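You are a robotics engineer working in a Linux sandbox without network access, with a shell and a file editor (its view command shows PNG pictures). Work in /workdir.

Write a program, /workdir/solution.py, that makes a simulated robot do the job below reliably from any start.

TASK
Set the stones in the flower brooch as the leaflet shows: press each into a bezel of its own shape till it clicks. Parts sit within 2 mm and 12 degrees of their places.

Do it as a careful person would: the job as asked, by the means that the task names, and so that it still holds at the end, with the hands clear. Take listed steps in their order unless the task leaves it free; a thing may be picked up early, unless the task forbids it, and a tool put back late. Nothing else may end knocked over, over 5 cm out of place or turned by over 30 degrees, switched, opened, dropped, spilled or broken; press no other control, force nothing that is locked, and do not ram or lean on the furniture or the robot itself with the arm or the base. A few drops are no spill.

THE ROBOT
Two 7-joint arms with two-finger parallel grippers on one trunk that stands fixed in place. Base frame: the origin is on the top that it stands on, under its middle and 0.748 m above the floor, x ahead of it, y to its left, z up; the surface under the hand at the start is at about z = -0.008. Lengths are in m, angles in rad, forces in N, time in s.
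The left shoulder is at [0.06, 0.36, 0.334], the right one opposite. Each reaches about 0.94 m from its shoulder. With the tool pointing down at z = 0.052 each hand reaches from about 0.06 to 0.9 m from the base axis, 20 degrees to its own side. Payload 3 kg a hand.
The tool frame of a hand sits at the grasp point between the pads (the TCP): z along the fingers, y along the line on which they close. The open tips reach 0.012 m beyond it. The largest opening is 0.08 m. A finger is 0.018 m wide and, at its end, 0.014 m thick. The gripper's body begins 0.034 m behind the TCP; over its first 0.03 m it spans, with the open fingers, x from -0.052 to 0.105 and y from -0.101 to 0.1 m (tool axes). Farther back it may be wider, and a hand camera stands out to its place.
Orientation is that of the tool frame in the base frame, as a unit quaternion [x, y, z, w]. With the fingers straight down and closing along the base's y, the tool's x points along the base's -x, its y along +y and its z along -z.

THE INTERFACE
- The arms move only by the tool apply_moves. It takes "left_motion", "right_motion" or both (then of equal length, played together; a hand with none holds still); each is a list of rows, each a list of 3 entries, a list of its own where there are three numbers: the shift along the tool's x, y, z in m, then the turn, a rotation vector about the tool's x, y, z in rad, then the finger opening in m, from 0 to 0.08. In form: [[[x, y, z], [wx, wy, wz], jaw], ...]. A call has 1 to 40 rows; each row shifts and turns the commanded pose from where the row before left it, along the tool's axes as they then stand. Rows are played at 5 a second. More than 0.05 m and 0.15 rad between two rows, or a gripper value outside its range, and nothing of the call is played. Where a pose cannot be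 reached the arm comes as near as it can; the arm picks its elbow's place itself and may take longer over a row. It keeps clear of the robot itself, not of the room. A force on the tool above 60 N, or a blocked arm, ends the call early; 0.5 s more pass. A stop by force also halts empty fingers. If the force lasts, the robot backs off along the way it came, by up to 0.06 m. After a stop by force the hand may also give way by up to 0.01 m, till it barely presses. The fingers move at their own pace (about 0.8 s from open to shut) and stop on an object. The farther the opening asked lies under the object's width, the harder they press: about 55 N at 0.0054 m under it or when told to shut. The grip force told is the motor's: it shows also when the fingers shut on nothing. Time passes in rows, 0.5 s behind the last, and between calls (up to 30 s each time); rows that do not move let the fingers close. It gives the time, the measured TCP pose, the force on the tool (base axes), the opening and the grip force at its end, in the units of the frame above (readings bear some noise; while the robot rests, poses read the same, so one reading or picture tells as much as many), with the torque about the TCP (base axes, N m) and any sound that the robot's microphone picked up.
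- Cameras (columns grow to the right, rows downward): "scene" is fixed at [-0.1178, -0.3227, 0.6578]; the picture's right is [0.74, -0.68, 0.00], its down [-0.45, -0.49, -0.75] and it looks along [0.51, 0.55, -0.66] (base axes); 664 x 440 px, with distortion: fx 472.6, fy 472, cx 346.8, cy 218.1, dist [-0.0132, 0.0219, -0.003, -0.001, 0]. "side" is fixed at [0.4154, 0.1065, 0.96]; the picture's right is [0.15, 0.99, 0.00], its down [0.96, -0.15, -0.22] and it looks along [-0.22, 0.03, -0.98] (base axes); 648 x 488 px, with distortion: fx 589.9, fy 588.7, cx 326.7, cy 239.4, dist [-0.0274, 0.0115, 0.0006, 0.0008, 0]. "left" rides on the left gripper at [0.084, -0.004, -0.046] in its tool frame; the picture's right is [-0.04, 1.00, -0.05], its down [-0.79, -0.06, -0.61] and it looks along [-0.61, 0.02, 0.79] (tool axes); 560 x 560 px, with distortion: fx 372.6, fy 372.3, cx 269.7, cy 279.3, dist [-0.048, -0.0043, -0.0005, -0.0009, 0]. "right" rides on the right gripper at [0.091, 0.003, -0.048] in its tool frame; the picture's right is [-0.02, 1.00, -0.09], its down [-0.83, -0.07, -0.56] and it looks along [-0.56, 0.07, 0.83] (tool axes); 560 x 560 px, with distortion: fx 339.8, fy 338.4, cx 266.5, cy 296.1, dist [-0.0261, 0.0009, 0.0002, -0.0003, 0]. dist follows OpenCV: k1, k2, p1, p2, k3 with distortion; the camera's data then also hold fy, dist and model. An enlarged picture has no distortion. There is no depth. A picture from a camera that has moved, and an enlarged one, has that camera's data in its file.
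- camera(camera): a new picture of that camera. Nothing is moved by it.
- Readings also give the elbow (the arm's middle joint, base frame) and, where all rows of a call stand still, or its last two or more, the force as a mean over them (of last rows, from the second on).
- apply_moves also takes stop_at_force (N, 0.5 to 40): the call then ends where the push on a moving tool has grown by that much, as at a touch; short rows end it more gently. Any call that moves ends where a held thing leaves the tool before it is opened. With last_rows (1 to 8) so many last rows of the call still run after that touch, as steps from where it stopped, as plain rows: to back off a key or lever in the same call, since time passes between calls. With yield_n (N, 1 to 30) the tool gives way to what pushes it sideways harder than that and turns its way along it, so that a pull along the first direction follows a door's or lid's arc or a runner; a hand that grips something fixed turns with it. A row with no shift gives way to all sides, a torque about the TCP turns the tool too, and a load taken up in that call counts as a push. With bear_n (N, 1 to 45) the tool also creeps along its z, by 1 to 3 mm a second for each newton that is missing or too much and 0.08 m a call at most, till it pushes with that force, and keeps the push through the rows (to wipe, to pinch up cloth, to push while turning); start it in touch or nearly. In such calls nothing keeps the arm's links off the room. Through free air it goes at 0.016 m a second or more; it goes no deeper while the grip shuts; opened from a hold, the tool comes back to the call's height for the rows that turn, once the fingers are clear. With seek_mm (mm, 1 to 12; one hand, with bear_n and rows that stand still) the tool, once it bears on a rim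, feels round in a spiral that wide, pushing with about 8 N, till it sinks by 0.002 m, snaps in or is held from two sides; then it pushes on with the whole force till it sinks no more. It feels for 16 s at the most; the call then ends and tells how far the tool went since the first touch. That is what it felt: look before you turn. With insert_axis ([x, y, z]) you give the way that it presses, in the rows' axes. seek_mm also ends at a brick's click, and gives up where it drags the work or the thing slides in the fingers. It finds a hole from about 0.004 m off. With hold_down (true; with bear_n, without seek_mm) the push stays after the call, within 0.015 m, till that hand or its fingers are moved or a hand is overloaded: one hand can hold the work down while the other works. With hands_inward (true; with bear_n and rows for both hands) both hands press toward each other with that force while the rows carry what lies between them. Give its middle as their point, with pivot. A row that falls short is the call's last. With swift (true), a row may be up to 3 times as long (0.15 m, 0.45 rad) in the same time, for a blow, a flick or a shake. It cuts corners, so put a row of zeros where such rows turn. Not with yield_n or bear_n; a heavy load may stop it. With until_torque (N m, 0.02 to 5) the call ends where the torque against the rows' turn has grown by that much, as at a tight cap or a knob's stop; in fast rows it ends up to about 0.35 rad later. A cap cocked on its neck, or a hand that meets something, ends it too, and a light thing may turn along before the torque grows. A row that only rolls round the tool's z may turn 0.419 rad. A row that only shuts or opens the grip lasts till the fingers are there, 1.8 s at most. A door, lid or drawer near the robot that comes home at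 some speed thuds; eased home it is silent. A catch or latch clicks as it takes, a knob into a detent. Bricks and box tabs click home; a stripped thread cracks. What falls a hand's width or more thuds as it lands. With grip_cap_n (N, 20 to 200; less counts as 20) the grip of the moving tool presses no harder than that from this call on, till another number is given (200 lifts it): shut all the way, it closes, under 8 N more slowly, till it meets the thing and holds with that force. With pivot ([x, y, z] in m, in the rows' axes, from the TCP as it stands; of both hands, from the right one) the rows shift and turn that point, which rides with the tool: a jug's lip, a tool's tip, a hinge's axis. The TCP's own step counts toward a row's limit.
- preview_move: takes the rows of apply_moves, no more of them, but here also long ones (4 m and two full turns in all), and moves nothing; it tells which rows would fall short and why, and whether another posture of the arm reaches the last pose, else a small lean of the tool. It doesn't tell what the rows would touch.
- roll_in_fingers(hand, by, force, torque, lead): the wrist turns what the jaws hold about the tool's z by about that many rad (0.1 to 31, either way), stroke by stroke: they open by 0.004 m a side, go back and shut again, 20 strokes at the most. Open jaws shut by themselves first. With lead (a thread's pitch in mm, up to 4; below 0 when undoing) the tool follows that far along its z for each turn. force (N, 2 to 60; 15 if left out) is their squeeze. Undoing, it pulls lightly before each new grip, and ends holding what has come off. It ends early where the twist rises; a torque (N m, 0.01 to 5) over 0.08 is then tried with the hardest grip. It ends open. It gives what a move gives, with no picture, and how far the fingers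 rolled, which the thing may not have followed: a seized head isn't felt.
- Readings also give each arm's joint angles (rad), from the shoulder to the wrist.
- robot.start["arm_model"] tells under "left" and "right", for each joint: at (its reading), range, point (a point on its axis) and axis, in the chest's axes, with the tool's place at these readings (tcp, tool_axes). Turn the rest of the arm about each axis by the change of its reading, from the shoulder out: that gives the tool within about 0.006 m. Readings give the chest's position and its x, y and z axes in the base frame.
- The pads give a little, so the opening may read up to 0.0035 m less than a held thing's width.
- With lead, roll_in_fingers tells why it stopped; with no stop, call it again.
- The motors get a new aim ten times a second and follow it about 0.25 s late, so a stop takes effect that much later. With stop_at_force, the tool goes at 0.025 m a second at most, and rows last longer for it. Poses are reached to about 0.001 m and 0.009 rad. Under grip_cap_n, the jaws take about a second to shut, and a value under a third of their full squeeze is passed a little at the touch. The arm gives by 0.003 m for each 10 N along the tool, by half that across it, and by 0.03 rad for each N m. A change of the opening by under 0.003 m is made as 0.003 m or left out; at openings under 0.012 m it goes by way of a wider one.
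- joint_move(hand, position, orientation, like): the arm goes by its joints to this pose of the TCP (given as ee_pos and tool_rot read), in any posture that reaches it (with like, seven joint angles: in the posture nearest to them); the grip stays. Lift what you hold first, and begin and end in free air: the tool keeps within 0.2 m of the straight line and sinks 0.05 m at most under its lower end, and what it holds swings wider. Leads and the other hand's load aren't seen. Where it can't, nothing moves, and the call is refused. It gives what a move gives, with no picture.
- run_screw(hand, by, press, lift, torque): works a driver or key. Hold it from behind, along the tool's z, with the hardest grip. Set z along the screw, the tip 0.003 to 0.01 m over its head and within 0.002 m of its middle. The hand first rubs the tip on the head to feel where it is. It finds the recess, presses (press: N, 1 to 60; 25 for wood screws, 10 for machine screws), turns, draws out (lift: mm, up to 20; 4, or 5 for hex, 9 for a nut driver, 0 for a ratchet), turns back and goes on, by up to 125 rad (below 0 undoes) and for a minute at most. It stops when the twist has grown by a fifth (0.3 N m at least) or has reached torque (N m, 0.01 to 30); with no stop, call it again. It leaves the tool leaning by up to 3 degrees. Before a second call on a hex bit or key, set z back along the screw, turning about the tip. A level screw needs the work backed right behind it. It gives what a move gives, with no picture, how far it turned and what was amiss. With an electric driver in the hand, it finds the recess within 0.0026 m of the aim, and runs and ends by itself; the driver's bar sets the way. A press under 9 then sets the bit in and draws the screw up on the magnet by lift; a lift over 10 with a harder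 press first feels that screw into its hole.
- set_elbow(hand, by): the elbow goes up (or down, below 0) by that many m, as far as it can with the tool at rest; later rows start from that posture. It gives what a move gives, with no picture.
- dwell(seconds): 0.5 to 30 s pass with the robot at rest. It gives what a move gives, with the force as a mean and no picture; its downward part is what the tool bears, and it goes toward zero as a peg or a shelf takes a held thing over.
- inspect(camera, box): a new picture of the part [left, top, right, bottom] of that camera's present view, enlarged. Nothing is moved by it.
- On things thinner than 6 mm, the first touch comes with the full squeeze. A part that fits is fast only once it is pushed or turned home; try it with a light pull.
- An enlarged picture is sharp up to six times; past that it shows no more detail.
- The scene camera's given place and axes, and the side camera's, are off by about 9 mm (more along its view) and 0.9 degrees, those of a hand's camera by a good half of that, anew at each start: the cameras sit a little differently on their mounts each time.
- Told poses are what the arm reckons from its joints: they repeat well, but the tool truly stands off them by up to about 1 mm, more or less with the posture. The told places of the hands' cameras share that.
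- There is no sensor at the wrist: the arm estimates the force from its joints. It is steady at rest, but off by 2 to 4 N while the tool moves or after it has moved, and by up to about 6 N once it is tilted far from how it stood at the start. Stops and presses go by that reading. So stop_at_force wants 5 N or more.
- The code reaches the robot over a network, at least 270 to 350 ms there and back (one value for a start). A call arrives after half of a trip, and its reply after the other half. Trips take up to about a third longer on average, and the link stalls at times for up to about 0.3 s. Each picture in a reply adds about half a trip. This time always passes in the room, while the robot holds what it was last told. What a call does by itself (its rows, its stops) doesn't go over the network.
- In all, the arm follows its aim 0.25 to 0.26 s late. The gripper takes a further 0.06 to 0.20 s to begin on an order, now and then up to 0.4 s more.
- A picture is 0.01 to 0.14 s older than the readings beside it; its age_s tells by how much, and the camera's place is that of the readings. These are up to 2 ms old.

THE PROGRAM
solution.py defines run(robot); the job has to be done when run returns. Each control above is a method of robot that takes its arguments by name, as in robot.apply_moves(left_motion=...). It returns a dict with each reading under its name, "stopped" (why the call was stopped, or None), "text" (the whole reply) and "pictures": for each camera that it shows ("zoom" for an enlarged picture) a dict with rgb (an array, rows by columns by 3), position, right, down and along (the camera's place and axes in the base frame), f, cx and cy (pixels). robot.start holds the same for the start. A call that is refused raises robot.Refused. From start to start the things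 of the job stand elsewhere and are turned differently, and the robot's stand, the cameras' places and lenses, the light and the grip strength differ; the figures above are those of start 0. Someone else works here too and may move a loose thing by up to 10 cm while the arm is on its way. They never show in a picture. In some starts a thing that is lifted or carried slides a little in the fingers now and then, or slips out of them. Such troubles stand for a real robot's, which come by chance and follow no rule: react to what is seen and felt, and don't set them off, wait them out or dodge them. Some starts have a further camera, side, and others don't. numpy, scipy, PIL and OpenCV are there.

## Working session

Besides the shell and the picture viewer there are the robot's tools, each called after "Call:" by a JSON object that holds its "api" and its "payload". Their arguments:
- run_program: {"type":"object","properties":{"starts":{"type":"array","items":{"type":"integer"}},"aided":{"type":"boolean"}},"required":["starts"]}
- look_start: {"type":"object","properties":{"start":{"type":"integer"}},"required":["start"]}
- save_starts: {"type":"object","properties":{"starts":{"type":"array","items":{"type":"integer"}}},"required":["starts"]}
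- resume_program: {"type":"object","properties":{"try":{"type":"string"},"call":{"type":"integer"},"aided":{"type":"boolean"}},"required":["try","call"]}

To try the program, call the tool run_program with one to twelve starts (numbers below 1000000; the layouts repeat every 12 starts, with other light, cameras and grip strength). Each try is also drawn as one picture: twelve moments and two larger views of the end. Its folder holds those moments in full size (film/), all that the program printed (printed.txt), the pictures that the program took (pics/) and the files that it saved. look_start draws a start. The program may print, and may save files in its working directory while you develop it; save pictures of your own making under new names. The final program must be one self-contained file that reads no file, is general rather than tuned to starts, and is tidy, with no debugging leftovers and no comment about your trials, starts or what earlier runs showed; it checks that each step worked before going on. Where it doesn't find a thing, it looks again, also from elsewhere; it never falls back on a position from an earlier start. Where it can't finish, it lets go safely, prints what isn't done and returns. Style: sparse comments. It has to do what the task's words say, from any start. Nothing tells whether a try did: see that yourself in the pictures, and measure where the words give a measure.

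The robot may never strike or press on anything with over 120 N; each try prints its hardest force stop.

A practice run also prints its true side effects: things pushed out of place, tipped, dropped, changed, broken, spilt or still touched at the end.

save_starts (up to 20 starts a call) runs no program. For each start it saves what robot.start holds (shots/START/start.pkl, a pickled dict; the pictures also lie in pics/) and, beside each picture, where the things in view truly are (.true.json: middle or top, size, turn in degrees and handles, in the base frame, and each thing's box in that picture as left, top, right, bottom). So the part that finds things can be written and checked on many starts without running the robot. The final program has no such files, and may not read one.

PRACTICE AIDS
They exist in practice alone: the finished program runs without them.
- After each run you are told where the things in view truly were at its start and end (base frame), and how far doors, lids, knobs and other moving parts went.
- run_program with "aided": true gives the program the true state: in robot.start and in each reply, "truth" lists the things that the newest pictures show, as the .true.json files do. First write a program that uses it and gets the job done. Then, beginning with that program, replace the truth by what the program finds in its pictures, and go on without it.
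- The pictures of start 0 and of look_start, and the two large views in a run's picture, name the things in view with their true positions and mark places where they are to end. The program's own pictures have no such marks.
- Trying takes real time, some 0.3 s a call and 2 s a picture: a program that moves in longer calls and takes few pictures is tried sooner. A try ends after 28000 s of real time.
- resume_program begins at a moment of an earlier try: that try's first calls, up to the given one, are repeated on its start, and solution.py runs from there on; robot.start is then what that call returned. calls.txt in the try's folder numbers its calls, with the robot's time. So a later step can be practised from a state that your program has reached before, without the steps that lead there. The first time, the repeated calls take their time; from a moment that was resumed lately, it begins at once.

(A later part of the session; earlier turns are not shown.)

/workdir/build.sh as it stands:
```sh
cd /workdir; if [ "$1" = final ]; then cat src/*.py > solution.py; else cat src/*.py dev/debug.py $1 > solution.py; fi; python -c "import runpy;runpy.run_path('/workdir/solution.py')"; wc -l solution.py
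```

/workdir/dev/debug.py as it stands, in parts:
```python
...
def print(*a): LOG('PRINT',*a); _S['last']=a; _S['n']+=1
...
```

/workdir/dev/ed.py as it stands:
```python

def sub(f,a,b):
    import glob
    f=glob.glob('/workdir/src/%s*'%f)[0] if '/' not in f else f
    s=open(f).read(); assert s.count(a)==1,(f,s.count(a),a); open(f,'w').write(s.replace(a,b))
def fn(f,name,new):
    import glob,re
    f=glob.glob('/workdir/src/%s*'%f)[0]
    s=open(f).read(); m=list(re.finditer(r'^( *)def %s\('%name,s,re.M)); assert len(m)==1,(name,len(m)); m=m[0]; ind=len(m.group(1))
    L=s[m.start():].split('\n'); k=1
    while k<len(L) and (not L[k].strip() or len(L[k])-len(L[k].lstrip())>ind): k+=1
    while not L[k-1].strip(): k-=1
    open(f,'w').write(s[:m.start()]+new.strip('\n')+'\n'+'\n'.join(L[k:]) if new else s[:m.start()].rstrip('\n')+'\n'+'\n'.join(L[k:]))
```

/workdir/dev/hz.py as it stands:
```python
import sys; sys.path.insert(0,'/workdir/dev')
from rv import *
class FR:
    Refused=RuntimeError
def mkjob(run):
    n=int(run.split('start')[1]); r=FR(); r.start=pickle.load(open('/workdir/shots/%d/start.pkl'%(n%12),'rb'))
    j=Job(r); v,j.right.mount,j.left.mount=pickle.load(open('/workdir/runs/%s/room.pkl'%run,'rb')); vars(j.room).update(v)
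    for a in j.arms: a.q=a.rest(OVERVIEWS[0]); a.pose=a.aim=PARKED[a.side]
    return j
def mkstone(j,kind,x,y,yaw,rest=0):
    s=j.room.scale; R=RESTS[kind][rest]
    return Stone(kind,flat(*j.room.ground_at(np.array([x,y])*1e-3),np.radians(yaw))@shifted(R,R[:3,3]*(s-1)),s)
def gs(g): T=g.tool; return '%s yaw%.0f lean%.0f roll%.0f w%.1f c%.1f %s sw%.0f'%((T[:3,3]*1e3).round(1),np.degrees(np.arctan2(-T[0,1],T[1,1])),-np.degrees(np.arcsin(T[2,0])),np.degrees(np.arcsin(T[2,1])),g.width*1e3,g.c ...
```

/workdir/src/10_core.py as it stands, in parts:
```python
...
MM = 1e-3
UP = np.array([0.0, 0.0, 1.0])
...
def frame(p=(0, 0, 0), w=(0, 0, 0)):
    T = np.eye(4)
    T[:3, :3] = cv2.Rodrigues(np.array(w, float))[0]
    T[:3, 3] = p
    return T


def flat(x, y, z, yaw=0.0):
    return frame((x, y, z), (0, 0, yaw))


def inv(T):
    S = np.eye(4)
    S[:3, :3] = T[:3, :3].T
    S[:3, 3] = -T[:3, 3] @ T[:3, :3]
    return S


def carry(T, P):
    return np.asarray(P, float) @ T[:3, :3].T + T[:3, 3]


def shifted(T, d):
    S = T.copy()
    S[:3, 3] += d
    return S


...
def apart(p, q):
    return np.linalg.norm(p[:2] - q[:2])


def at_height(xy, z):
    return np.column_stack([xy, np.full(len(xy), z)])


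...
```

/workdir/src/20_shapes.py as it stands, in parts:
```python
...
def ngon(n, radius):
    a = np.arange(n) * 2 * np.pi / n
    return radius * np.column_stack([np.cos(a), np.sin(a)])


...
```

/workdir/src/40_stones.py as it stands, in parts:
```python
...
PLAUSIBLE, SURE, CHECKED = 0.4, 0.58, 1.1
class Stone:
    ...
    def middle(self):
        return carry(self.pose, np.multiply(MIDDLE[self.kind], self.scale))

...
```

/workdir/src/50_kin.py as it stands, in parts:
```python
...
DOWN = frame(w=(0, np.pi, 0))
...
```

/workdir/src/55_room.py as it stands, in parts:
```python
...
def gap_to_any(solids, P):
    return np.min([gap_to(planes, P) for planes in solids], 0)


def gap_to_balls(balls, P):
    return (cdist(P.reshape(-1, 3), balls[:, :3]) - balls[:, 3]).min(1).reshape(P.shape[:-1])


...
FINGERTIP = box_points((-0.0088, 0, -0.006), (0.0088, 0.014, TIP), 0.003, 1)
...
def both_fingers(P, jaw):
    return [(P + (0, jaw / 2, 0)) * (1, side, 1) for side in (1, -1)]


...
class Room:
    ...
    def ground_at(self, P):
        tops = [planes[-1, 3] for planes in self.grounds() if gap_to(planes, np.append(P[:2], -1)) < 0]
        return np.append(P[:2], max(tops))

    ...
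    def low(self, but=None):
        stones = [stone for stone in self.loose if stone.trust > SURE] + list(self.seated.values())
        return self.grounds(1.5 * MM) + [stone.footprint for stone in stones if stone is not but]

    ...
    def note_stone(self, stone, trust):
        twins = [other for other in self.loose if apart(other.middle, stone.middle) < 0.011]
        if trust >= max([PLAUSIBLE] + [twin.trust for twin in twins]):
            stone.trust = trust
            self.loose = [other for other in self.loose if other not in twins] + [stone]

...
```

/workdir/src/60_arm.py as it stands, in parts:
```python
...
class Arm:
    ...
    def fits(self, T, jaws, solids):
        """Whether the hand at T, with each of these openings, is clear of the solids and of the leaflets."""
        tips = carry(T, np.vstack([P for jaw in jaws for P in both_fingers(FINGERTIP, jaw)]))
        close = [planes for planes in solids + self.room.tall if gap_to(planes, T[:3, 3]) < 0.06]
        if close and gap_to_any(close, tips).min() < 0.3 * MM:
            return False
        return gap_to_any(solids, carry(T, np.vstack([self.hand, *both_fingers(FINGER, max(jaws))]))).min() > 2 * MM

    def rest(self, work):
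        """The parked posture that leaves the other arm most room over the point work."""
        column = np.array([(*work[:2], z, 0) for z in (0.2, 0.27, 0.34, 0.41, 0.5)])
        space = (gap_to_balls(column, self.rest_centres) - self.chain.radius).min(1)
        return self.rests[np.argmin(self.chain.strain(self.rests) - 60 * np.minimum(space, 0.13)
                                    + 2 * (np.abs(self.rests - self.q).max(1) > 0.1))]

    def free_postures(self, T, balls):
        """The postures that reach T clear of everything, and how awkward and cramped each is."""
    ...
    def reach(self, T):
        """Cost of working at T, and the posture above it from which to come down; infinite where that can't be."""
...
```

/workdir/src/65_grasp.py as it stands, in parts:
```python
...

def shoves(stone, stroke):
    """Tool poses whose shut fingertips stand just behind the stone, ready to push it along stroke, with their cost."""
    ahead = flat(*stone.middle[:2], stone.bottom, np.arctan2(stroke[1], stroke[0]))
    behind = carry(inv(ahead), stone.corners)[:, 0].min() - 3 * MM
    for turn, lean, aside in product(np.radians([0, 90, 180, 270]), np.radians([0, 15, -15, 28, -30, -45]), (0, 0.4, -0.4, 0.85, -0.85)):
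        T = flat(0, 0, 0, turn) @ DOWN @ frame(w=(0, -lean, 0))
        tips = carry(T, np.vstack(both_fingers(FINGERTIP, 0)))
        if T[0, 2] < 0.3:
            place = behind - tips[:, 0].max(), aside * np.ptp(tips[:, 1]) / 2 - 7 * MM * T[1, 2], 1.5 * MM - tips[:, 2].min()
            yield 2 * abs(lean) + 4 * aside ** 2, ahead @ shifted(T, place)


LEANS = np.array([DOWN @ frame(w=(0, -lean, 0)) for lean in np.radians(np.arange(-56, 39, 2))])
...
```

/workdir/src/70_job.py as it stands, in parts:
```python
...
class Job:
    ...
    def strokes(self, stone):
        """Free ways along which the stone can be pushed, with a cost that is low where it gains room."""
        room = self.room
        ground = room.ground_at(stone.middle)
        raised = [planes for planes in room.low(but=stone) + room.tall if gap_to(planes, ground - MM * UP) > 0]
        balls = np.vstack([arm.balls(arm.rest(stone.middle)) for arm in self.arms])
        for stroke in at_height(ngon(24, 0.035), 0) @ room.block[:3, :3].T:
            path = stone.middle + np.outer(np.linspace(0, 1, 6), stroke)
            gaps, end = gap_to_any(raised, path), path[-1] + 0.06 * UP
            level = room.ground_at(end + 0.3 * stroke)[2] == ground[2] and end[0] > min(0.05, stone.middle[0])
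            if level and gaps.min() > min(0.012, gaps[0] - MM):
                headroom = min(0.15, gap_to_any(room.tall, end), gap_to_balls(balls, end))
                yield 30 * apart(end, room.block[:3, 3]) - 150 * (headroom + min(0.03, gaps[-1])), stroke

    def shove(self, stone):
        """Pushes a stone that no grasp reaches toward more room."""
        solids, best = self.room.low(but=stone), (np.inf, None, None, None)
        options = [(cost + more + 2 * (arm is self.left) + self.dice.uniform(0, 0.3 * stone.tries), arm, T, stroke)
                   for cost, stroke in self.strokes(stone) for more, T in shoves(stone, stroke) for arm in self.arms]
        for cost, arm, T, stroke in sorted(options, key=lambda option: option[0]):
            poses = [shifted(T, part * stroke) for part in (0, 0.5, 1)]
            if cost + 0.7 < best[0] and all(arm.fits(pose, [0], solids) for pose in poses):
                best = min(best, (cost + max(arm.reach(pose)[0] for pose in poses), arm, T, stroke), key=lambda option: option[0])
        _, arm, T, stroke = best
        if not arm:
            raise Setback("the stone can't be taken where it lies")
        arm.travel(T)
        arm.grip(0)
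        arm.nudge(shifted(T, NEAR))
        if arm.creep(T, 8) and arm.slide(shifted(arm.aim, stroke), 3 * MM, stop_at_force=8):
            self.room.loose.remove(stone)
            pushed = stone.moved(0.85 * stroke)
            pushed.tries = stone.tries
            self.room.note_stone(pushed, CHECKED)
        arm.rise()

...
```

View /workdir/runs/030_start131/film.png

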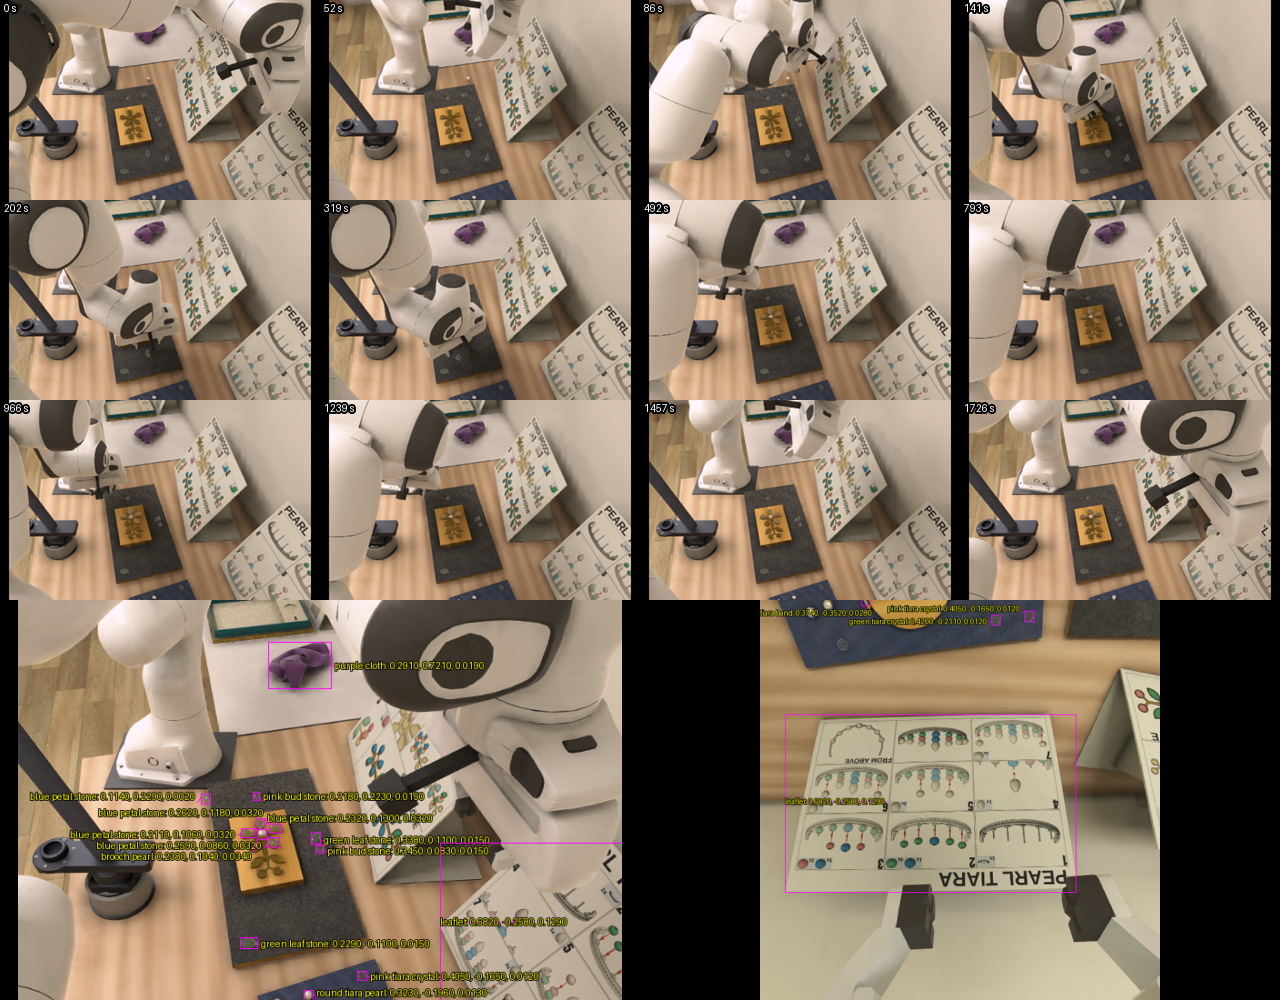

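```bash
cd /workdir && for s in 030_start107 030_start143 030_start155 029_start95 029_start119 028_start71 028_start83; do echo $s; grep -E -B2 -A3 "SHOVED" runs/$s/log.txt | grep -E "SHOVED|GRASP|EXAM" | cut -c1-120; grep -E "PRINT" runs/$s/log.txt | cut -c1-100 | head -4; done; cat src/60_arm.py | sed -n 1,175p
```

```text
030_start107
  329 GRASP None cpu4.4
  367 SHOVED petal [118.3 193.2   2.8] yaw-69 tilt90 q0.61 [115.  180.9  69.7] yaw103 lean15 roll0 [370.  730.  429.7] y
  375 EXAMINED petal [121.5 163.6   3.3] yaw-75 tilt90 q0.73
  375 GRASP ('right', '[121.  162.6  11.9] yaw13 lean-30 roll0', 'w23.4', False, 'c6.6 sw0') cpu0.4
  505 PRINT leaf: no bezel is in reach
  663 PRINT bud: no stone shows where one was expected
  726 PRINT all stones are set
030_start143
  169 PRINT petal: no stone shows where one was expected
  357 PRINT petal: no bezel is in reach
  752 PRINT all stones are set
030_start155
  388 EXAMINED petal [114.5 196.1   3.2] yaw-72 tilt89 q0.72
  388 GRASP None cpu5.2
  428 SHOVED petal [114.5 196.1   3.2] yaw-72 tilt89 q0.72 [111.1 184.8  70.1] yaw102 lean15 roll-0 [370.1 729.3 430. ] 
  438 EXAMINED petal [119.8 167.3   3. ] yaw-77 tilt91 q0.67
  618 PRINT bud: no stone shows where one was expected
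  718 PRINT all stones are set
029_start95
  449 EXAMINED petal [116.6 197.9   3.2] yaw-78 tilt90 q0.70
  449 GRASP None cpu5.4
  487 SHOVED petal [116.6 197.9   3.2] yaw-78 tilt90 q0.70 [114.3 185.   69.9] yaw103 lean15 roll-0 [369.9 729.9 429.8] 
  494 EXAMINED petal [126.2 166.5   3.5] yaw-77 tilt90 q0.52
  494 GRASP ('right', '[124.7 165.   12.1] yaw13 lean-30 roll-0', 'w23.2', False, 'c2.1 sw0') cpu0.2
  211 PRINT petal: the stone is no longer under the hand
  221 PRINT petal: no stone shows where one was expected
  849 PRINT all stones are set
029_start119
  339 EXAMINED petal [114.5 193.3   3.7] yaw-69 tilt89 q0.64
  339 GRASP None cpu4.8
  377 SHOVED petal [114.5 193.3   3.7] yaw-69 tilt89 q0.64 [112.  181.7  70.6] yaw102 lean15 roll-0 [369.6 730.3 429.8] 
  387 EXAMINED petal [120.9 165.6   3.6] yaw-77 tilt90 q0.77
  387 GRASP ('right', '[123.4 165.1  12.2] yaw13 lean-30 roll0', 'w23.2', False, 'c5.6 sw0') cpu0.5
  526 PRINT petal: the stone did not click into its bezel
  760 PRINT leaf: no stone shows where one was expected
  977 PRINT all stones are set
028_start71
  436 EXAMINED petal [113.9 198.5   3.6] yaw-74 tilt89 q0.84
  436 GRASP None cpu5.2
  462 SHOVED petal [113.9 198.5   3.6] yaw-74 tilt89 q0.84 [111.3 186.4  70.3] yaw103 lean15 roll-0 [370.1 730.1 429.8] 
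   92 PRINT pearl: the stone is no longer under the hand
  474 PRINT petal: no stone shows where one was expected
  537 PRINT petal: no stone shows where one was expected
  565 PRINT petal: no stone shows where one was expected
028_start83
  321 EXAMINED petal [112.5 190.6   3.7] yaw-67 tilt89 q0.76
  321 GRASP None cpu5.7
  344 SHOVED petal [112.5 190.6   3.7] yaw-67 tilt89 q0.76 [114.6 180.3  70.7] yaw103 lean15 roll0 [369.2 729.9 430.2] y
  357 EXAMINED petal [117.2 161.6   3.1] yaw-77 tilt90 q0.61
  357 GRASP ('right', '[115.2 159.2  12.2] yaw28 lean10 roll0', 'w24.2', False, 'c5.8 sw0') cpu0.7
   95 PRINT pearl: no stone shows where one was expected
  101 PRINT pearl: a move was cut short
  111 PRINT pearl: no stone shows where one was expected
  133 PRINT pearl: no stone shows where one was expected


# ---------------------------------------------------------------- one arm

class Setback(Exception):
    """A step did not work out; the job looks again and goes on from what it sees."""


class NoWay(Setback):
    """The arm did not set out, because no way was found."""


def camera_pose(pic):
    return frame(pic["position"], Rot.from_matrix(np.column_stack([pic["right"], pic["down"], pic["along"]])).as_rotvec())


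PARKED = {"left": flat(0.37, 0.73, 0.43, 0.87) @ DOWN, "right": flat(0.48, -0.24, 0.43, 0.28) @ DOWN}
NEAR = 0.02 * UP
CLEARANCE = 6 * MM


class Arm:
    def __init__(self, robot, side, room):
        self.robot, self.side, self.room, self.other = robot, side, room, None
        self.chain = Chain(robot.start, side)
        self.lens = robot.start["pictures"][side]
        self.clicked = False
        self.note(robot.start)
        self.aim, self.jaw = self.pose, 0.08
        self.told = self.mount = inv(self.pose) @ camera_pose(self.lens)
        self.rests = self.chain.postures(PARKED[side], 200)
        self.rests = self.rests[self.link_gap(self.chain.forward(self.rests)[1], BODY) > 0.02]
        self.rest_centres = self.chain.forward(self.rests)[1]
        self.shunned = deque(maxlen=20)
        self.dice = np.random.default_rng(0)

    def note(self, reply):
        position, turn, angles, self.width, force = (reply[f"{self.side}_{name}"] for name in (
            "ee_pos", "tool_rot", "joint angles", "width", "ft_force"))
        self.pose, self.q, self.force = frame(position, Rot.from_quat(turn).as_rotvec()), np.array(angles), np.array(force)
        self.clicked |= any(sound in str(reply.get("heard")) for sound in ("snap", "click"))
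        return not reply.get("stopped") and not any("out of reach" in key for key in reply)

    # -- what is free

    @property
    def hand(self):
        return np.vstack([PALM, carry(self.mount, CAMERA)])

    def balls(self, q):
        """The body and this arm in the posture q, as obstacles to the other arm."""
        return np.vstack([BODY, np.column_stack([self.chain.forward(q)[1], self.chain.radius])])

    def link_gap(self, centres, balls):
        link, radius = self.chain.link, self.chain.radius
        moving, inner, outer = (link > 0) & (link < 6), link < 2, np.arange(len(link)) >= np.searchsorted(link, 5) - 2
        P = centres[:, moving]
        gap = np.min([gap_to_any(self.room.tall, P), gap_to_balls(balls, P) - self.chain.berth[moving],
                      P[..., 2] - self.room.table - 0.03], 0)
        own = np.linalg.norm(centres[:, outer, None] - centres[:, None, inner], axis=-1) - radius[outer, None] - radius[inner]
        return np.minimum((gap - radius[moving]).min(1), own.min((1, 2))) - 8 * MM

    def hand_gap(self, tools, balls):
        tools = tools[..., None, :, :]
        P = apply(tools, np.vstack([self.hand, box_points((-0.01, -0.028, 0.015), (0.01, 0.028, 0.015))]))
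        keep = apply(tools, KEEP_OFF[:, :3])
        x, y, _ = np.abs(self.chain.shoulder)
        columns = np.hypot(keep[..., 0] - x, np.abs(keep[..., 1]) - y) - KEEP_OFF[:, 3] + 4 * MM
        return np.min([gap.min(-1) for gap in (gap_to_any(self.room.tall, P), gap_to_balls(balls, P) - 6 * MM, columns)], 0)

    def fits(self, T, jaws, solids):
        """Whether the hand at T, with each of these openings, is clear of the solids and of the leaflets."""
        tips = carry(T, np.vstack([P for jaw in jaws for P in both_fingers(FINGERTIP, jaw)]))
        close = [planes for planes in solids + self.room.tall if gap_to(planes, T[:3, 3]) < 0.06]
        if close and gap_to_any(close, tips).min() < 0.3 * MM:
            return False
        return gap_to_any(solids, carry(T, np.vstack([self.hand, *both_fingers(FINGER, max(jaws))]))).min() > 2 * MM

    def rest(self, work):
        """The parked posture that leaves the other arm most room over the point work."""
        column = np.array([(*work[:2], z, 0) for z in (0.2, 0.27, 0.34, 0.41, 0.5)])
        space = (gap_to_balls(column, self.rest_centres) - self.chain.radius).min(1)
        return self.rests[np.argmin(self.chain.strain(self.rests) - 60 * np.minimum(space, 0.13)
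                                    + 2 * (np.abs(self.rests - self.q).max(1) > 0.1))]

    def free_postures(self, T, balls):
        """The postures that reach T clear of everything, and how awkward and cramped each is."""
        gap = self.hand_gap(T, balls)
        Q = self.chain.postures(T) if gap > CLEARANCE else np.zeros((0, 7))
        for q in self.shunned:
            Q = Q[np.abs(Q - q).max(1) > 0.15]
        if not len(Q):
            return Q, np.zeros(0)
        spare = np.minimum(gap, self.link_gap(self.chain.forward(Q)[1], balls)) - CLEARANCE
        return Q[spare > 0], self.chain.strain(Q[spare > 0]) + 2 * np.exp(-spare[spare > 0] / CLEARANCE)

    def above(self, T):
        return shifted(T, max(0.0, self.room.level - T[2, 3]) * UP)

    def reach(self, T):
        """Cost of working at T, and the posture above it from which to come down; infinite where that can't be."""
        balls = self.other.balls(self.other.rest(T[:3, 3]))
        low, low_cost = high, high_cost = self.free_postures(T, balls)
        if len(low) and T[2, 3] < self.room.level:
            high, high_cost = self.free_postures(self.above(T), balls)
        if not len(high):
            return np.inf, None
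        change = cdist(high, low, "chebyshev")
        cost = np.where(change < 0.6, low_cost + 2 * change, np.inf).min(1) + 0.15 * np.abs(high - self.q).sum(1) + 0.3 * high_cost
        return cost.min(), high[cost.argmin()]

    def route(self, goal):
        """Postures that lead to goal by straight joint moves, high enough and clear of everything."""
        balls = self.other.balls(self.other.q)

        def gaps(Q):
            tools, centres = self.chain.forward(Q)
            return tools[:, :3, 3], np.array([self.link_gap(centres, balls).min(), self.hand_gap(tools, balls).min(),
                                              tools[:, 2, 3].min() - self.room.level + 0.012])

        def free(a, b):
            p, gap = gaps(np.linspace(a, b, 3 + int(np.abs(b - a).max() / 0.04)))
            return ((gap > least).all() and np.linalg.norm(p - np.linspace(p[0], p[-1], len(p)), axis=1).max() < 0.15
                    and p[:, 2].min() > min(p[0, 2], p[-1, 2]) - 0.035)

        def grow(tree, via):
            nearest = sorted(tree, key=lambda path: np.abs(path[-1] - via).sum())[:3]
            for path, part in [(path, 1) for path in tree[:1] + nearest] + [(nearest[0], part) for part in (0.5, 0.25, 0.1)]:
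                q = path[-1] + part * (via - path[-1])
                if free(path[-1], q):
                    tree.append(path + [q])
                    return tree[-1] if part == 1 else None

        ends, least = gaps(np.array([self.q, goal]))
        least = np.minimum(least - 3 * MM, (0.01, 0.01, CLEARANCE))
        if free(self.q, goal):
            return [goal]
        onward, backward = [[self.q]], [[goal]]
        for spread in np.linspace(0.01, 1, 400):
            least = np.minimum(least, max(4 * MM, 0.012 - 0.016 * spread))
            t = np.clip(self.dice.normal(0.5, 0.15 + 2 * spread), 0, 1)
            blend = self.q + t * (goal - self.q) + self.dice.normal(0, 0.4 * spread, 7)
            T = self.chain.forward(blend)[0]
            T[:3, 3] = ends[0] + t * (ends[1] - ends[0]) + self.dice.uniform((-0.2, -0.2, 0), (0.2, 0.2, 0.35)) * spread ** 0.7
            Q, _ = self.free_postures(T, balls)
            if len(Q):
                via = Q[np.abs(Q - blend).sum(1).argmin()]
                head, tail = grow(onward, via), grow(backward, via)
                if head and tail:
                    path = head + tail[-2::-1]
                    for i in range(len(path) - 2, 0, -1):
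                        if free(path[i - 1], path[i + 1]):
                            del path[i]
                    return path[1:]
        self.shunned.append(goal)
        raise NoWay("no clear way for the arm")

    # -- moving

    def slide(self, T, step=0.01, **options):
        """Moves the tool on a straight line; tells whether it got there."""
        shift, turn = T[:3, 3] - self.aim[:3, 3], rotvec(inv(self.aim) @ T)
        n = int(np.clip(np.ceil(max(np.linalg.norm(shift) / step, np.linalg.norm(turn) / 0.1)), 1, 40))
        rows = [[(shift / n @ (self.aim @ frame(w=turn * i / n))[:3, :3]).tolist(), (turn / n).tolist(), self.jaw]
                for i in range(n)]
        arrived = self.note(self.robot.apply_moves(**{f"{self.side}_motion": rows}, **options))
        self.aim = T if arrived else shifted(T, self.pose[:3, 3] - T[:3, 3])
        return arrived

    def creep(self, T, force):
        """Slides slowly till the measured pose is at T; tells whether nothing was in the way."""
        for _ in range(2):
            astray = np.linalg.norm(self.pose[:3, 3] - T[:3, 3]) > 0.4 * MM
            if astray and not self.slide(shifted(T, self.aim[:3, 3] - self.pose[:3, 3]), 3 * MM, stop_at_force=force):
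                return False
```

```bash
cd /workdir && cat src/55_room.py; sed -n 175,330p src/60_arm.py
```

```text
# ---------------------------------------------------------------- obstacles

def prism(T, outline, top):
    """Bounding planes (normal, offset) of an upright convex prism."""
    n = at_height(outward(outline), 0) @ T[:3, :3].T
    return np.vstack([np.column_stack([n, dot(n, carry(T, at_height(outline, 0)))]), [0, 0, 1, top]])


def hull_of(P):
    hull = cv2.convexHull((P[:, :2] / MM).astype(np.float32))
    return cv2.convexHull(cv2.approxPolyDP(hull, 0.3, True))[:, 0] * MM


def gap_to(planes, P):
    return (P @ planes[:, :3].T - planes[:, 3]).max(-1)


def gap_to_any(solids, P):
    return np.min([gap_to(planes, P) for planes in solids], 0)


def gap_to_balls(balls, P):
    return (cdist(P.reshape(-1, 3), balls[:, :3]) - balls[:, 3]).min(1).reshape(P.shape[:-1])


def box_points(low, high, step=1.0, sides=2):
    """Grid points of a box that lie on at least so many of its sides."""
    axes = [np.linspace(a, b, int(np.ceil((b - a) / step)) + 1) for a, b in zip(low, high)]
    P = np.stack(np.meshgrid(*axes), -1).reshape(-1, 3)
    return P[(np.isclose(P, low) | np.isclose(P, high)).sum(1) >= sides]


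TIP = 0.012
PALM = np.vstack([box_points((-0.022, -0.103, -0.11), (0.022, 0.103, -0.033), 0.02),
                  box_points((-0.052, -0.025, -0.085), (-0.03, 0.025, -0.0465), 0.025)])
CAMERA = box_points((-0.02, -0.013, -0.038), (0.02, 0.013, -0.01), 0.03)
FINGERTIP = box_points((-0.0088, 0, -0.006), (0.0088, 0.014, TIP), 0.003, 1)
FINGER = box_points((-0.0105, 0.008, -0.033), (0.0105, 0.026, -0.007), 0.03)


def both_fingers(P, jaw):
    return [(P + (0, jaw / 2, 0)) * (1, side, 1) for side in (1, -1)]


# Points of the hand, each with the distance from an arm's column at which the robot stops it.
KEEP_OFF = np.array([(0, 0.082, -0.054, 0.128), (0, -0.082, -0.054, 0.128), (0, 0, -0.07, 0.16),
                     (0.098, 0, -0.07, 0.119), (0, 0, -0.156, 0.158), (0, 0, -0.028, 0.124)])
# The trunk's pole and the backs of the arms' bases, as spheres (x, y, z, radius).
BODY = np.array([(0.025 - 0.19 * z, 0, z, 0.025) for z in np.arange(0.08, 0.9, 0.025)]
                + [(-0.02, y, 0.034, 0.095) for y in (-0.36, 0.36)])
# The pole's foot, the space behind it and its bracket; the plates that the arms stand on.
TRUNK = [prism(np.eye(4), ngon(16, 0.056), 0.06), np.array([[0, 1, 0, 0.01], [0, -1, 0, 0.01], [0.98, 0, 0.19, 0]]),
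         np.vstack([prism(flat(-0.01, 0, 0), rectangle(0.16, 0.05), 0.106), (0, 0, -1, -0.09)])]
PLATES = [prism(flat(0.025, y, 0), rectangle(0.27, 0.21), 0.0) for y in (-0.36, 0.36)]
# Space kept free beyond the right shoulder, and ahead of the work until the leaflets have been measured.
SIDE_WALL = [np.array([[0, 1, 0, -0.51]]), np.array([[0.25, 0.97, 0, -0.48]])]
UNSEEN = [np.array([[-1, 0, 0, -0.66]]), np.array([[-0.88, 0, 0.47, -0.34], [0, 0, 1, 0.28]])]


class Room:
    """What is known of the things on the table."""

    def __init__(self):
        self.block, self.scale, self.table = None, 1.0, 0.0
        self.leaflets, self.other_kit, self.tiara = UNSEEN, [], []
        self.loose, self.seated = [], {}

    @property
    def level(self):
        """Height of the TCP at which a held stone passes over the finished brooch."""
        return self.table + TABLE_DEPTH * self.scale + 0.046

    @property
    def tall(self):
        return TRUNK + SIDE_WALL + self.leaflets + self.tiara

    def grounds(self, margin=0.0):
        top, s = self.block[2, 3], self.scale
        steps = [(BOARD, -MAT_DEPTH), (BLOCK, 0), (BROOCH, RIM)]
        return ([np.array([[0, 0, 1, self.table]])] + PLATES + self.other_kit
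                + [prism(self.block, grown(outline * s, margin), top + z * s) for outline, z in steps])

    def ground_at(self, P):
        tops = [planes[-1, 3] for planes in self.grounds() if gap_to(planes, np.append(P[:2], -1)) < 0]
        return np.append(P[:2], max(tops))

    def hover(self, stone):
        """How far the stone's lowest point is off the ground round its middle; on the brooch, any height goes."""
        if self.on_block(stone.middle):
            return max(0.0, self.block[2, 3] - stone.bottom)
        return min(abs(stone.bottom - self.ground_at(stone.middle[:2] + d)[2]) for d in ngon(4, 5 * MM))

    def admits(self, stone):
        """Whether a loose stone can lie like this: not sunk into the block, nor in a seated one."""
        return (not (self.on_block(stone.middle) and self.hover(stone) > 2 * MM)
                and all(np.linalg.norm(other.middle - stone.middle) > 8 * MM for other in self.seated.values()))

    def low(self, but=None):
        stones = [stone for stone in self.loose if stone.trust > SURE] + list(self.seated.values())
        return self.grounds(1.5 * MM) + [stone.footprint for stone in stones if stone is not but]

    def move_block(self, block):
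        self.seated = {i: stone.within(block @ inv(self.block)) for i, stone in self.seated.items()}
        self.block = block

    def seat(self, i, block=None):
        return (self.block if block is None else block) @ bezel_frame(i, self.scale)

    def empty(self, kind):
        return [i for i, bezel in enumerate(BEZELS) if bezel[0] == kind and i not in self.seated]

    def surplus(self, kind):
        return sum(stone.kind == kind and stone.trust > SURE for stone in self.loose) - len(self.empty(kind))

    def on_block(self, P):
        return self.ground_at(P)[2] > self.block[2, 3] - MM

    def note_stone(self, stone, trust):
        twins = [other for other in self.loose if apart(other.middle, stone.middle) < 0.011]
        if trust >= max([PLAUSIBLE] + [twin.trust for twin in twins]):
            stone.trust = trust
            self.loose = [other for other in self.loose if other not in twins] + [stone]

    def note_leaflets(self, sheets):
        self.leaflets = [] if sheets else UNSEEN
        for T, width in sheets:
            face = T[:3, :3] @ unit((-1, 0, LEAFLET_SLOPE))
            tent = prism(T, rectangle(0.3, width) + (0.147, 0), self.table + LEAFLET_HEIGHT)
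            wall = prism(T, rectangle(0.3, width + 0.1) + (0.35, 0), 2.0)
            self.leaflets += [np.vstack([tent, np.append(face, face @ T[:3, 3] + 2 * MM)]), wall]
            for side in (1, -1):
                # Past the outermost sheets, the wall may come forward.
                if all(side * T[1, 3] >= side * other[1, 3] for other, _ in sheets):
                    corner = T @ flat(0.18, side * width / 2, 0, side * 0.26)
                    self.leaflets.append(-np.append(corner[:3, 0], corner[:3, 0] @ corner[:3, 3])[None])

    def note_other_kit(self, views):
        """The blue board beside the work: what lies on it belongs to another job."""
        z = self.block[2, 3] - MAT_DEPTH * self.scale
        mat = carry(self.block, along_loop(at_height(grown(BOARD, -0.015), -MAT_DEPTH), 0.01)[0] * self.scale)
        xy = np.vstack([blue_ground(view, mat, z) for view in views])
        if len(xy) > 50:
            centre, (a, b), angle = cv2.minAreaRect(xy.astype(np.float32))
            T = flat(*centre, 0, np.radians(angle))
            if abs(T[:3, 0] @ self.block[:3, 0]) < 0.7:
                T, a, b = T @ flat(0, 0, 0, np.pi / 2), b, a
            near = np.sign(T[:3, 0] @ (self.block[:3, 3] - T[:3, 3]))
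            self.other_kit = [prism(T, rectangle(a + 0.004, b + 0.004), z + 0.014)]
            self.tiara = [prism(T, rectangle(0.16, 0.16) + (near * (a / 2 - 0.195), 0), z + 0.07)]
                return False
        return True

    def grip(self, jaw):
        if abs(jaw - self.jaw) > 0.5 * MM:
            self.jaw = float(jaw)
            self.slide(self.aim)

    def jump(self, T, q):
        try:
            arrived = self.note(self.robot.joint_move(hand=self.side, position=T[:3, 3].tolist(), like=q.tolist(),
                                                      orientation=Rot.from_matrix(T[:3, :3]).as_quat().tolist()))
        except self.robot.Refused as refusal:
            self.shunned.append(q)
            raise NoWay(f"a move was refused: {refusal}")
        self.aim = T if arrived else self.pose
        if not arrived:
            raise Setback("a move was cut short")

    def nudge(self, T):
        """A short move through free air that keeps the posture."""
        Q = self.chain.postures(T, 400)
        change = np.abs(Q - self.q).max(1, initial=0)
        if len(Q) and change.min() < 0.7:
            with suppress(NoWay):
                return self.jump(T, Q[change.argmin()])
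        if not self.slide(T, stop_at_force=10):
            raise Setback("a short move was cut short")

    def rise(self):
        if self.aim[2, 3] < self.room.level - 2 * MM:
            top = self.above(self.aim)
            self.slide(shifted(self.aim, np.minimum(NEAR, top[2, 3] - self.aim[2, 3])))
            if self.aim[2, 3] < self.room.level - 2 * MM:
                try:
                    self.nudge(top)
                except Setback:
                    self.slide(top)

    def follow(self, T, q):
        self.rise()
        for _ in range(4):
            for via in self.route(q)[:-1]:
                self.jump(self.chain.forward(via)[0], via)
                if np.abs(self.q - via).max() > 0.25:
                    break
            else:
                return self.jump(T, q)
        raise Setback("the arm keeps taking another posture")

    def park(self, work):
        q = self.rest(work)
        while np.abs(q - self.q).max() > 0.15:
            try:
                return self.follow(PARKED[self.side], q)
            except NoWay:
                if self.aim[2, 3] > 0.35 or not self.slide(shifted(self.aim, 0.1 * UP), stop_at_force=10):
                    raise

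    def travel(self, T):
        """Goes to T, or to the travelling height above it, once the other arm has made room."""
        work = T[:3, 3]
        try:
            self.other.park(work)
        except NoWay:
            self.park(self.other.pose[:3, 3])
            self.other.park(work)
        for attempt in range(5):
            with suppress(NoWay):
                if attempt == 2:
                    self.park(self.other.pose[:3, 3])
                cost, q = self.reach(T)
                if cost == np.inf:
                    break
                return self.follow(self.above(T), q)
        raise Setback("a pose is out of reach")

    # -- looking

    def point_camera(self, eye, target, yaw=0.0):
        """Brings the camera as near to eye as it can, looking at target."""
        home = unit((self.chain.shoulder + (0.3, 0, 0) - eye) * (1, 1, 0))
        for pull, lift, turn in sorted(product(np.arange(0, 0.3, 0.04), (0, 0.06, 0.15), (0, 0.5, -0.5, 1, -1)),
                                       key=lambda o: o[0] + o[1] + 0.1 * abs(o[2])):
            place = eye + pull * home + lift * UP
            T = flat(0, 0, 0, yaw + turn) @ DOWN
            T = frame(w=Rot.align_vectors([unit(target - place)], [(T @ self.mount)[:3, 2]])[0].as_rotvec()) @ T
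            T = shifted(T, place - (T @ self.mount)[:3, 3])
            if self.reach(T)[0] < 8:
                return self.travel(T)
        raise Setback("no place to look from")

    def look(self, point=None, radius=0.0):
        """A picture of what lies within radius of point, or of all that the camera sees."""
        size = np.array(self.lens["rgb"].shape[1::-1])
        box = np.append((0, 0), size)
        if point is not None:
            x, y, depth = carry(inv(self.pose @ self.mount), point)
            zoom = self.lens["f"] / max(depth, 0.02)
            half = int(np.clip(radius * zoom, size.min() / 12, size.min() / 2))
            middle = np.clip(np.round([x * zoom + self.lens["cx"], y * zoom + self.lens["cy"]]), half, size - half)
            box = np.append(middle - half, middle + half)
        pic = self.robot.inspect(camera=self.side, box=box.astype(int).tolist())["pictures"]["zoom"]
        view = View(pic, camera_pose(pic) @ inv(self.told), self.mount, self.width)
        if self.mount is not self.told:
            for part in both_fingers(FINGERTIP * 1.05, self.width - 0.6 * MM) + both_fingers(FINGER * (1, 1.2, 1), self.width - 4 * MM):
                view.hide(carry(view.tool, part))
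        return view

    def look_at_fingers(self):
        views = []
        for jaw, places, radius in ((0.05, (-0.03, 0.03), 0.024), (0.02, (0,), 0.032)):
            self.grip(jaw)
            views += [self.look(carry(self.pose, (0, y, 0.002)), radius) for y in places]
        return views
```

```bash
cd /workdir && cat > tmp/t4.py <<'EOF'
exec(open('dev/hz.py').read())
j=mkjob('030_start131'); room=j.room; room.loose=[]
arm=j.right
balls=arm.other.balls(arm.other.rest(np.array([.118,.2,0])))
print('yaw \\ lean: farthest y of the lowest tip edge')
leans=[-45,-40,-35,-30,-25,-20,-15,0,10,15,20,24,28,32]
print('    ',leans)
for a in j.arms:
  balls=a.other.balls(a.other.rest(np.array([.118,.2,0])))
  for yaw in range(13,373,15):
    row=[]
    for lean in leans:
        best=0
        for y in range(190,260,4):
            T=flat(0,0,0,np.radians(yaw))@DOWN@frame(w=(0,-np.radians(lean),0))
            tips=carry(T,np.vstack(both_fingers(FINGERTIP,0))); low=tips[tips[:,2]<tips[:,2].min()+.008]
            T=shifted(T,(0.108-(y-200)*.23e-3,y*1e-3-low[:,1].min(),room.table+1.5e-3-tips[:,2].min()))
            if len(a.free_postures(T,balls)[0]) and a.reach(T)[0]<np.inf and gap_to_any(room.low(),carry(T,a.hand)).min()>.002: best=y
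        row.append(best)
    if any(row): print(a.side,'%4d'%yaw,row)
EOF
python tmp/t4.py
```

```text
yaw \ lean: farthest y of the lowest tip edge
     [-45, -40, -35, -30, -25, -20, -15, 0, 10, 15, 20, 24, 28, 32]
right   58 [0, 0, 0, 0, 0, 0, 0, 0, 0, 0, 190, 190, 190, 0]
right   73 [0, 0, 0, 0, 0, 0, 0, 0, 202, 202, 206, 210, 214, 0]
right   88 [0, 0, 0, 0, 0, 0, 0, 0, 206, 214, 214, 222, 226, 0]
right  103 [0, 0, 0, 0, 0, 0, 0, 0, 206, 210, 218, 0, 0, 0]
right  118 [0, 0, 0, 0, 0, 0, 0, 0, 202, 210, 0, 0, 0, 0]
right  133 [0, 0, 0, 0, 0, 0, 0, 0, 198, 206, 0, 0, 0, 0]
right  148 [0, 0, 0, 0, 0, 0, 0, 0, 194, 202, 0, 0, 0, 0]
right  238 [0, 0, 194, 194, 190, 190, 0, 0, 0, 0, 0, 0, 0, 0]
right  253 [0, 0, 198, 190, 0, 0, 0, 0, 0, 0, 0, 0, 0, 0]
right  268 [0, 0, 198, 0, 0, 0, 0, 0, 0, 0, 0, 0, 0, 0]
right  283 [0, 206, 198, 0, 0, 0, 0, 0, 0, 0, 0, 0, 0, 0]
right  298 [0, 202, 194, 0, 0, 0, 0, 0, 0, 0, 0, 0, 0, 0]
right  313 [0, 206, 198, 0, 0, 0, 0, 0, 0, 0, 0, 0, 0, 0]
right  328 [0, 206, 202, 194, 190, 0, 0, 0, 0, 0, 0, 0, 0, 0]
right  343 [0, 198, 194, 190, 0, 0, 0, 0, 0, 0, 0, 0, 0, 0]
left   58 [0, 0, 0, 0, 0, 0, 0, 0, 0, 0, 190, 0, 0, 0]
left   73 [0, 0, 0, 0, 0, 0, 0, 0, 202, 202, 206, 0, 0, 0]
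left   88 [0, 0, 0, 0, 0, 0, 0, 0, 206, 214, 218, 222, 0, 0]
left  103 [0, 0, 0, 0, 0, 0, 0, 0, 206, 210, 218, 0, 0, 0]
left  118 [0, 0, 0, 0, 0, 0, 0, 0, 202, 0, 0, 0, 0, 0]
left  133 [0, 0, 0, 0, 0, 0, 0, 0, 198, 0, 0, 0, 0, 0]
left  148 [0, 0, 0, 0, 0, 0, 0, 0, 194, 0, 0, 0, 0, 0]
left  238 [0, 0, 190, 0, 0, 190, 0, 0, 0, 0, 0, 0, 0, 0]
left  253 [0, 0, 202, 0, 0, 0, 0, 0, 0, 0, 0, 0, 0, 0]
left  268 [0, 0, 202, 194, 0, 0, 0, 0, 0, 0, 0, 0, 0, 0]
left  283 [0, 206, 198, 0, 0, 0, 0, 0, 0, 0, 0, 0, 0, 0]
left  298 [0, 202, 194, 0, 0, 0, 0, 0, 0, 0, 0, 0, 0, 0]
left  313 [0, 202, 194, 0, 0, 0, 0, 0, 0, 0, 0, 0, 0, 0]
left  328 [0, 206, 198, 0, 0, 0, 0, 0, 0, 0, 0, 0, 0, 0]
left  343 [0, 198, 0, 0, 0, 0, 0, 0, 0, 0, 0, 0, 0, 0]
```

```bash
cd /workdir && cat > tmp/e.py <<'EOF'
exec(open('dev/ed.py').read())
fn('65','shoves','''def shoves(stone, stroke):
    """Tool poses whose shut fingertips stand just behind the stone, ready to push it along stroke, with their cost."""
    ahead = flat(*stone.middle[:2], stone.bottom, np.arctan2(stroke[1], stroke[0]))
    behind = carry(inv(ahead), stone.corners)[:, 0].min() - 3 * MM
    for turn, skew, lean in product(*map(np.radians, ([0, 90, 180, 270], [0, 14, -14], [0, 15, -15, 22, 28, -30, -42]))):
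        T = flat(0, 0, 0, turn + skew) @ DOWN @ frame(w=(0, -lean, 0))
        tips = carry(T, np.vstack(both_fingers(FINGERTIP, 0)))
        for aside in (0, 0.4, -0.4, 0.85, -0.85) if T[0, 2] < 0.3 else ():
            y = aside * np.ptp(tips[:, 1]) / 2 - 7 * MM * T[1, 2]
            x = behind - tips[np.abs(tips[:, 1] + y) < 9 * MM, 0].max()
            yield 2 * abs(lean) + 5 * abs(skew) + 4 * aside ** 2, ahead @ shifted(T, (x, y, 1.5 * MM - tips[:, 2].min()))
''')
sub('70','''        for stroke in at_height(ngon(24, 0.035), 0) @ room.block[:3, :3].T:
            path = stone.middle + np.outer(np.linspace(0, 1, 6), stroke)
            gaps, end = gap_to_any(raised, path), path[-1] + 0.06 * UP
            level = room.ground_at(end + 0.3 * stroke)[2] == ground[2] and end[0] > min(0.05, stone.middle[0])
            if level and gaps.min() > min(0.012, gaps[0] - MM):
                headroom = min(0.15, gap_to_any(room.tall, end), gap_to_balls(balls, end))
                yield 30 * apart(end, room.block[:3, 3]) - 150 * (headroom + min(0.03, gaps[-1])), stroke
''','''        for stroke in at_height(ngon(24, 0.035), 0) @ room.block[:3, :3].T:
            path = stone.middle + np.outer(np.linspace(0, 1, 6), stroke)
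            gaps, end, over = gap_to_any(raised, path), path[-1], path + 0.06 * UP
            headroom = np.minimum(gap_to_any(room.tall, over), gap_to_balls(balls, over))
            level = room.ground_at(end + 0.3 * stroke)[2] == ground[2] and end[0] > min(0.05, stone.middle[0])
            if level and gaps.min() > min(0.012, gaps[0] - MM) and headroom[-1] > min(0.1, headroom[0] - 5 * MM):
                yield 30 * apart(end, room.block[:3, 3]) - 150 * (min(0.15, headroom[-1]) + min(0.03, gaps[-1])), stroke
''')
sub('70','''            if cost + 0.7 < best[0] and all(arm.fits(pose, [0], solids) for pose in poses):''',
'''            if cost + 0.7 < best[0] and all(arm.fits(pose, [0], solids) and arm.reach(pose)[0] < np.inf for pose in poses):''')
EOF
python tmp/e.py
cat > tmp/t5.py <<'EOF'
exec(open('dev/hz.py').read())
j=mkjob('030_start131'); room=j.room
class Stop(Exception): pass
def tv(a,T): raise Stop(a.side,(T[:3,3]*1e3).round(),round(np.degrees(np.arctan2(-T[0,1],T[1,1]))),round(-np.degrees(np.arcsin(T[2,0]))))
Arm.travel=tv
for x,y,yaw,rest in [(118,202,-63,0),(117,206,-70,0),(116,210,-75,0),(115,214,-75,0),(114.5,196,-72,2),(118,193,-69,2),(114,204,-72,2),(112,210,-72,3),(108,205,-20,0),(100,200,30,2)]:
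    s=mkstone(j,'petal',x,y,yaw,rest); room.loose=[]; room.note_stone(s,CHECKED); s.tries=1
    t=time.time()
    try: j.shove(s)
    except (Stop,Setback) as e: print(x,y,yaw,rest,e.args,'%.1fs'%(time.time()-t),flush=True)
EOF
python tmp/t5.py
```

```text
118 202 -63 0 ('right', array([101., 223.,  12.]), 103, 22) 1.1s
117 206 -70 0 ('right', array([100., 227.,  12.]), 103, 22) 1.0s
116 210 -75 0 ('right', array([ 96., 233.,  12.]), 89, 28) 1.1s
115 214 -75 0 ("the stone can't be taken where it lies",) 1.0s
114.5 196 -72 2 ('right', array([105., 213.,  11.]), 103, 15) 0.8s
118 193 -69 2 ('right', array([108., 211.,  11.]), 103, 15) 0.5s
114 204 -72 2 ('right', array([104., 221.,  11.]), 103, 15) 0.8s
112 210 -72 3 ('right', array([102., 228.,  12.]), 103, 22) 0.9s
108 205 -20 0 ('right', array([103., 227.,  12.]), 103, 22) 1.1s
100 200 30 2 ('right', array([101., 224.,  12.]), 88, 22) 2.5s
```

```bash
cd /workdir && sh build.sh && python -c "import ast;ast.parse(open('solution.py').read())" && echo ok
```

```text
1817 solution.py
ok
```

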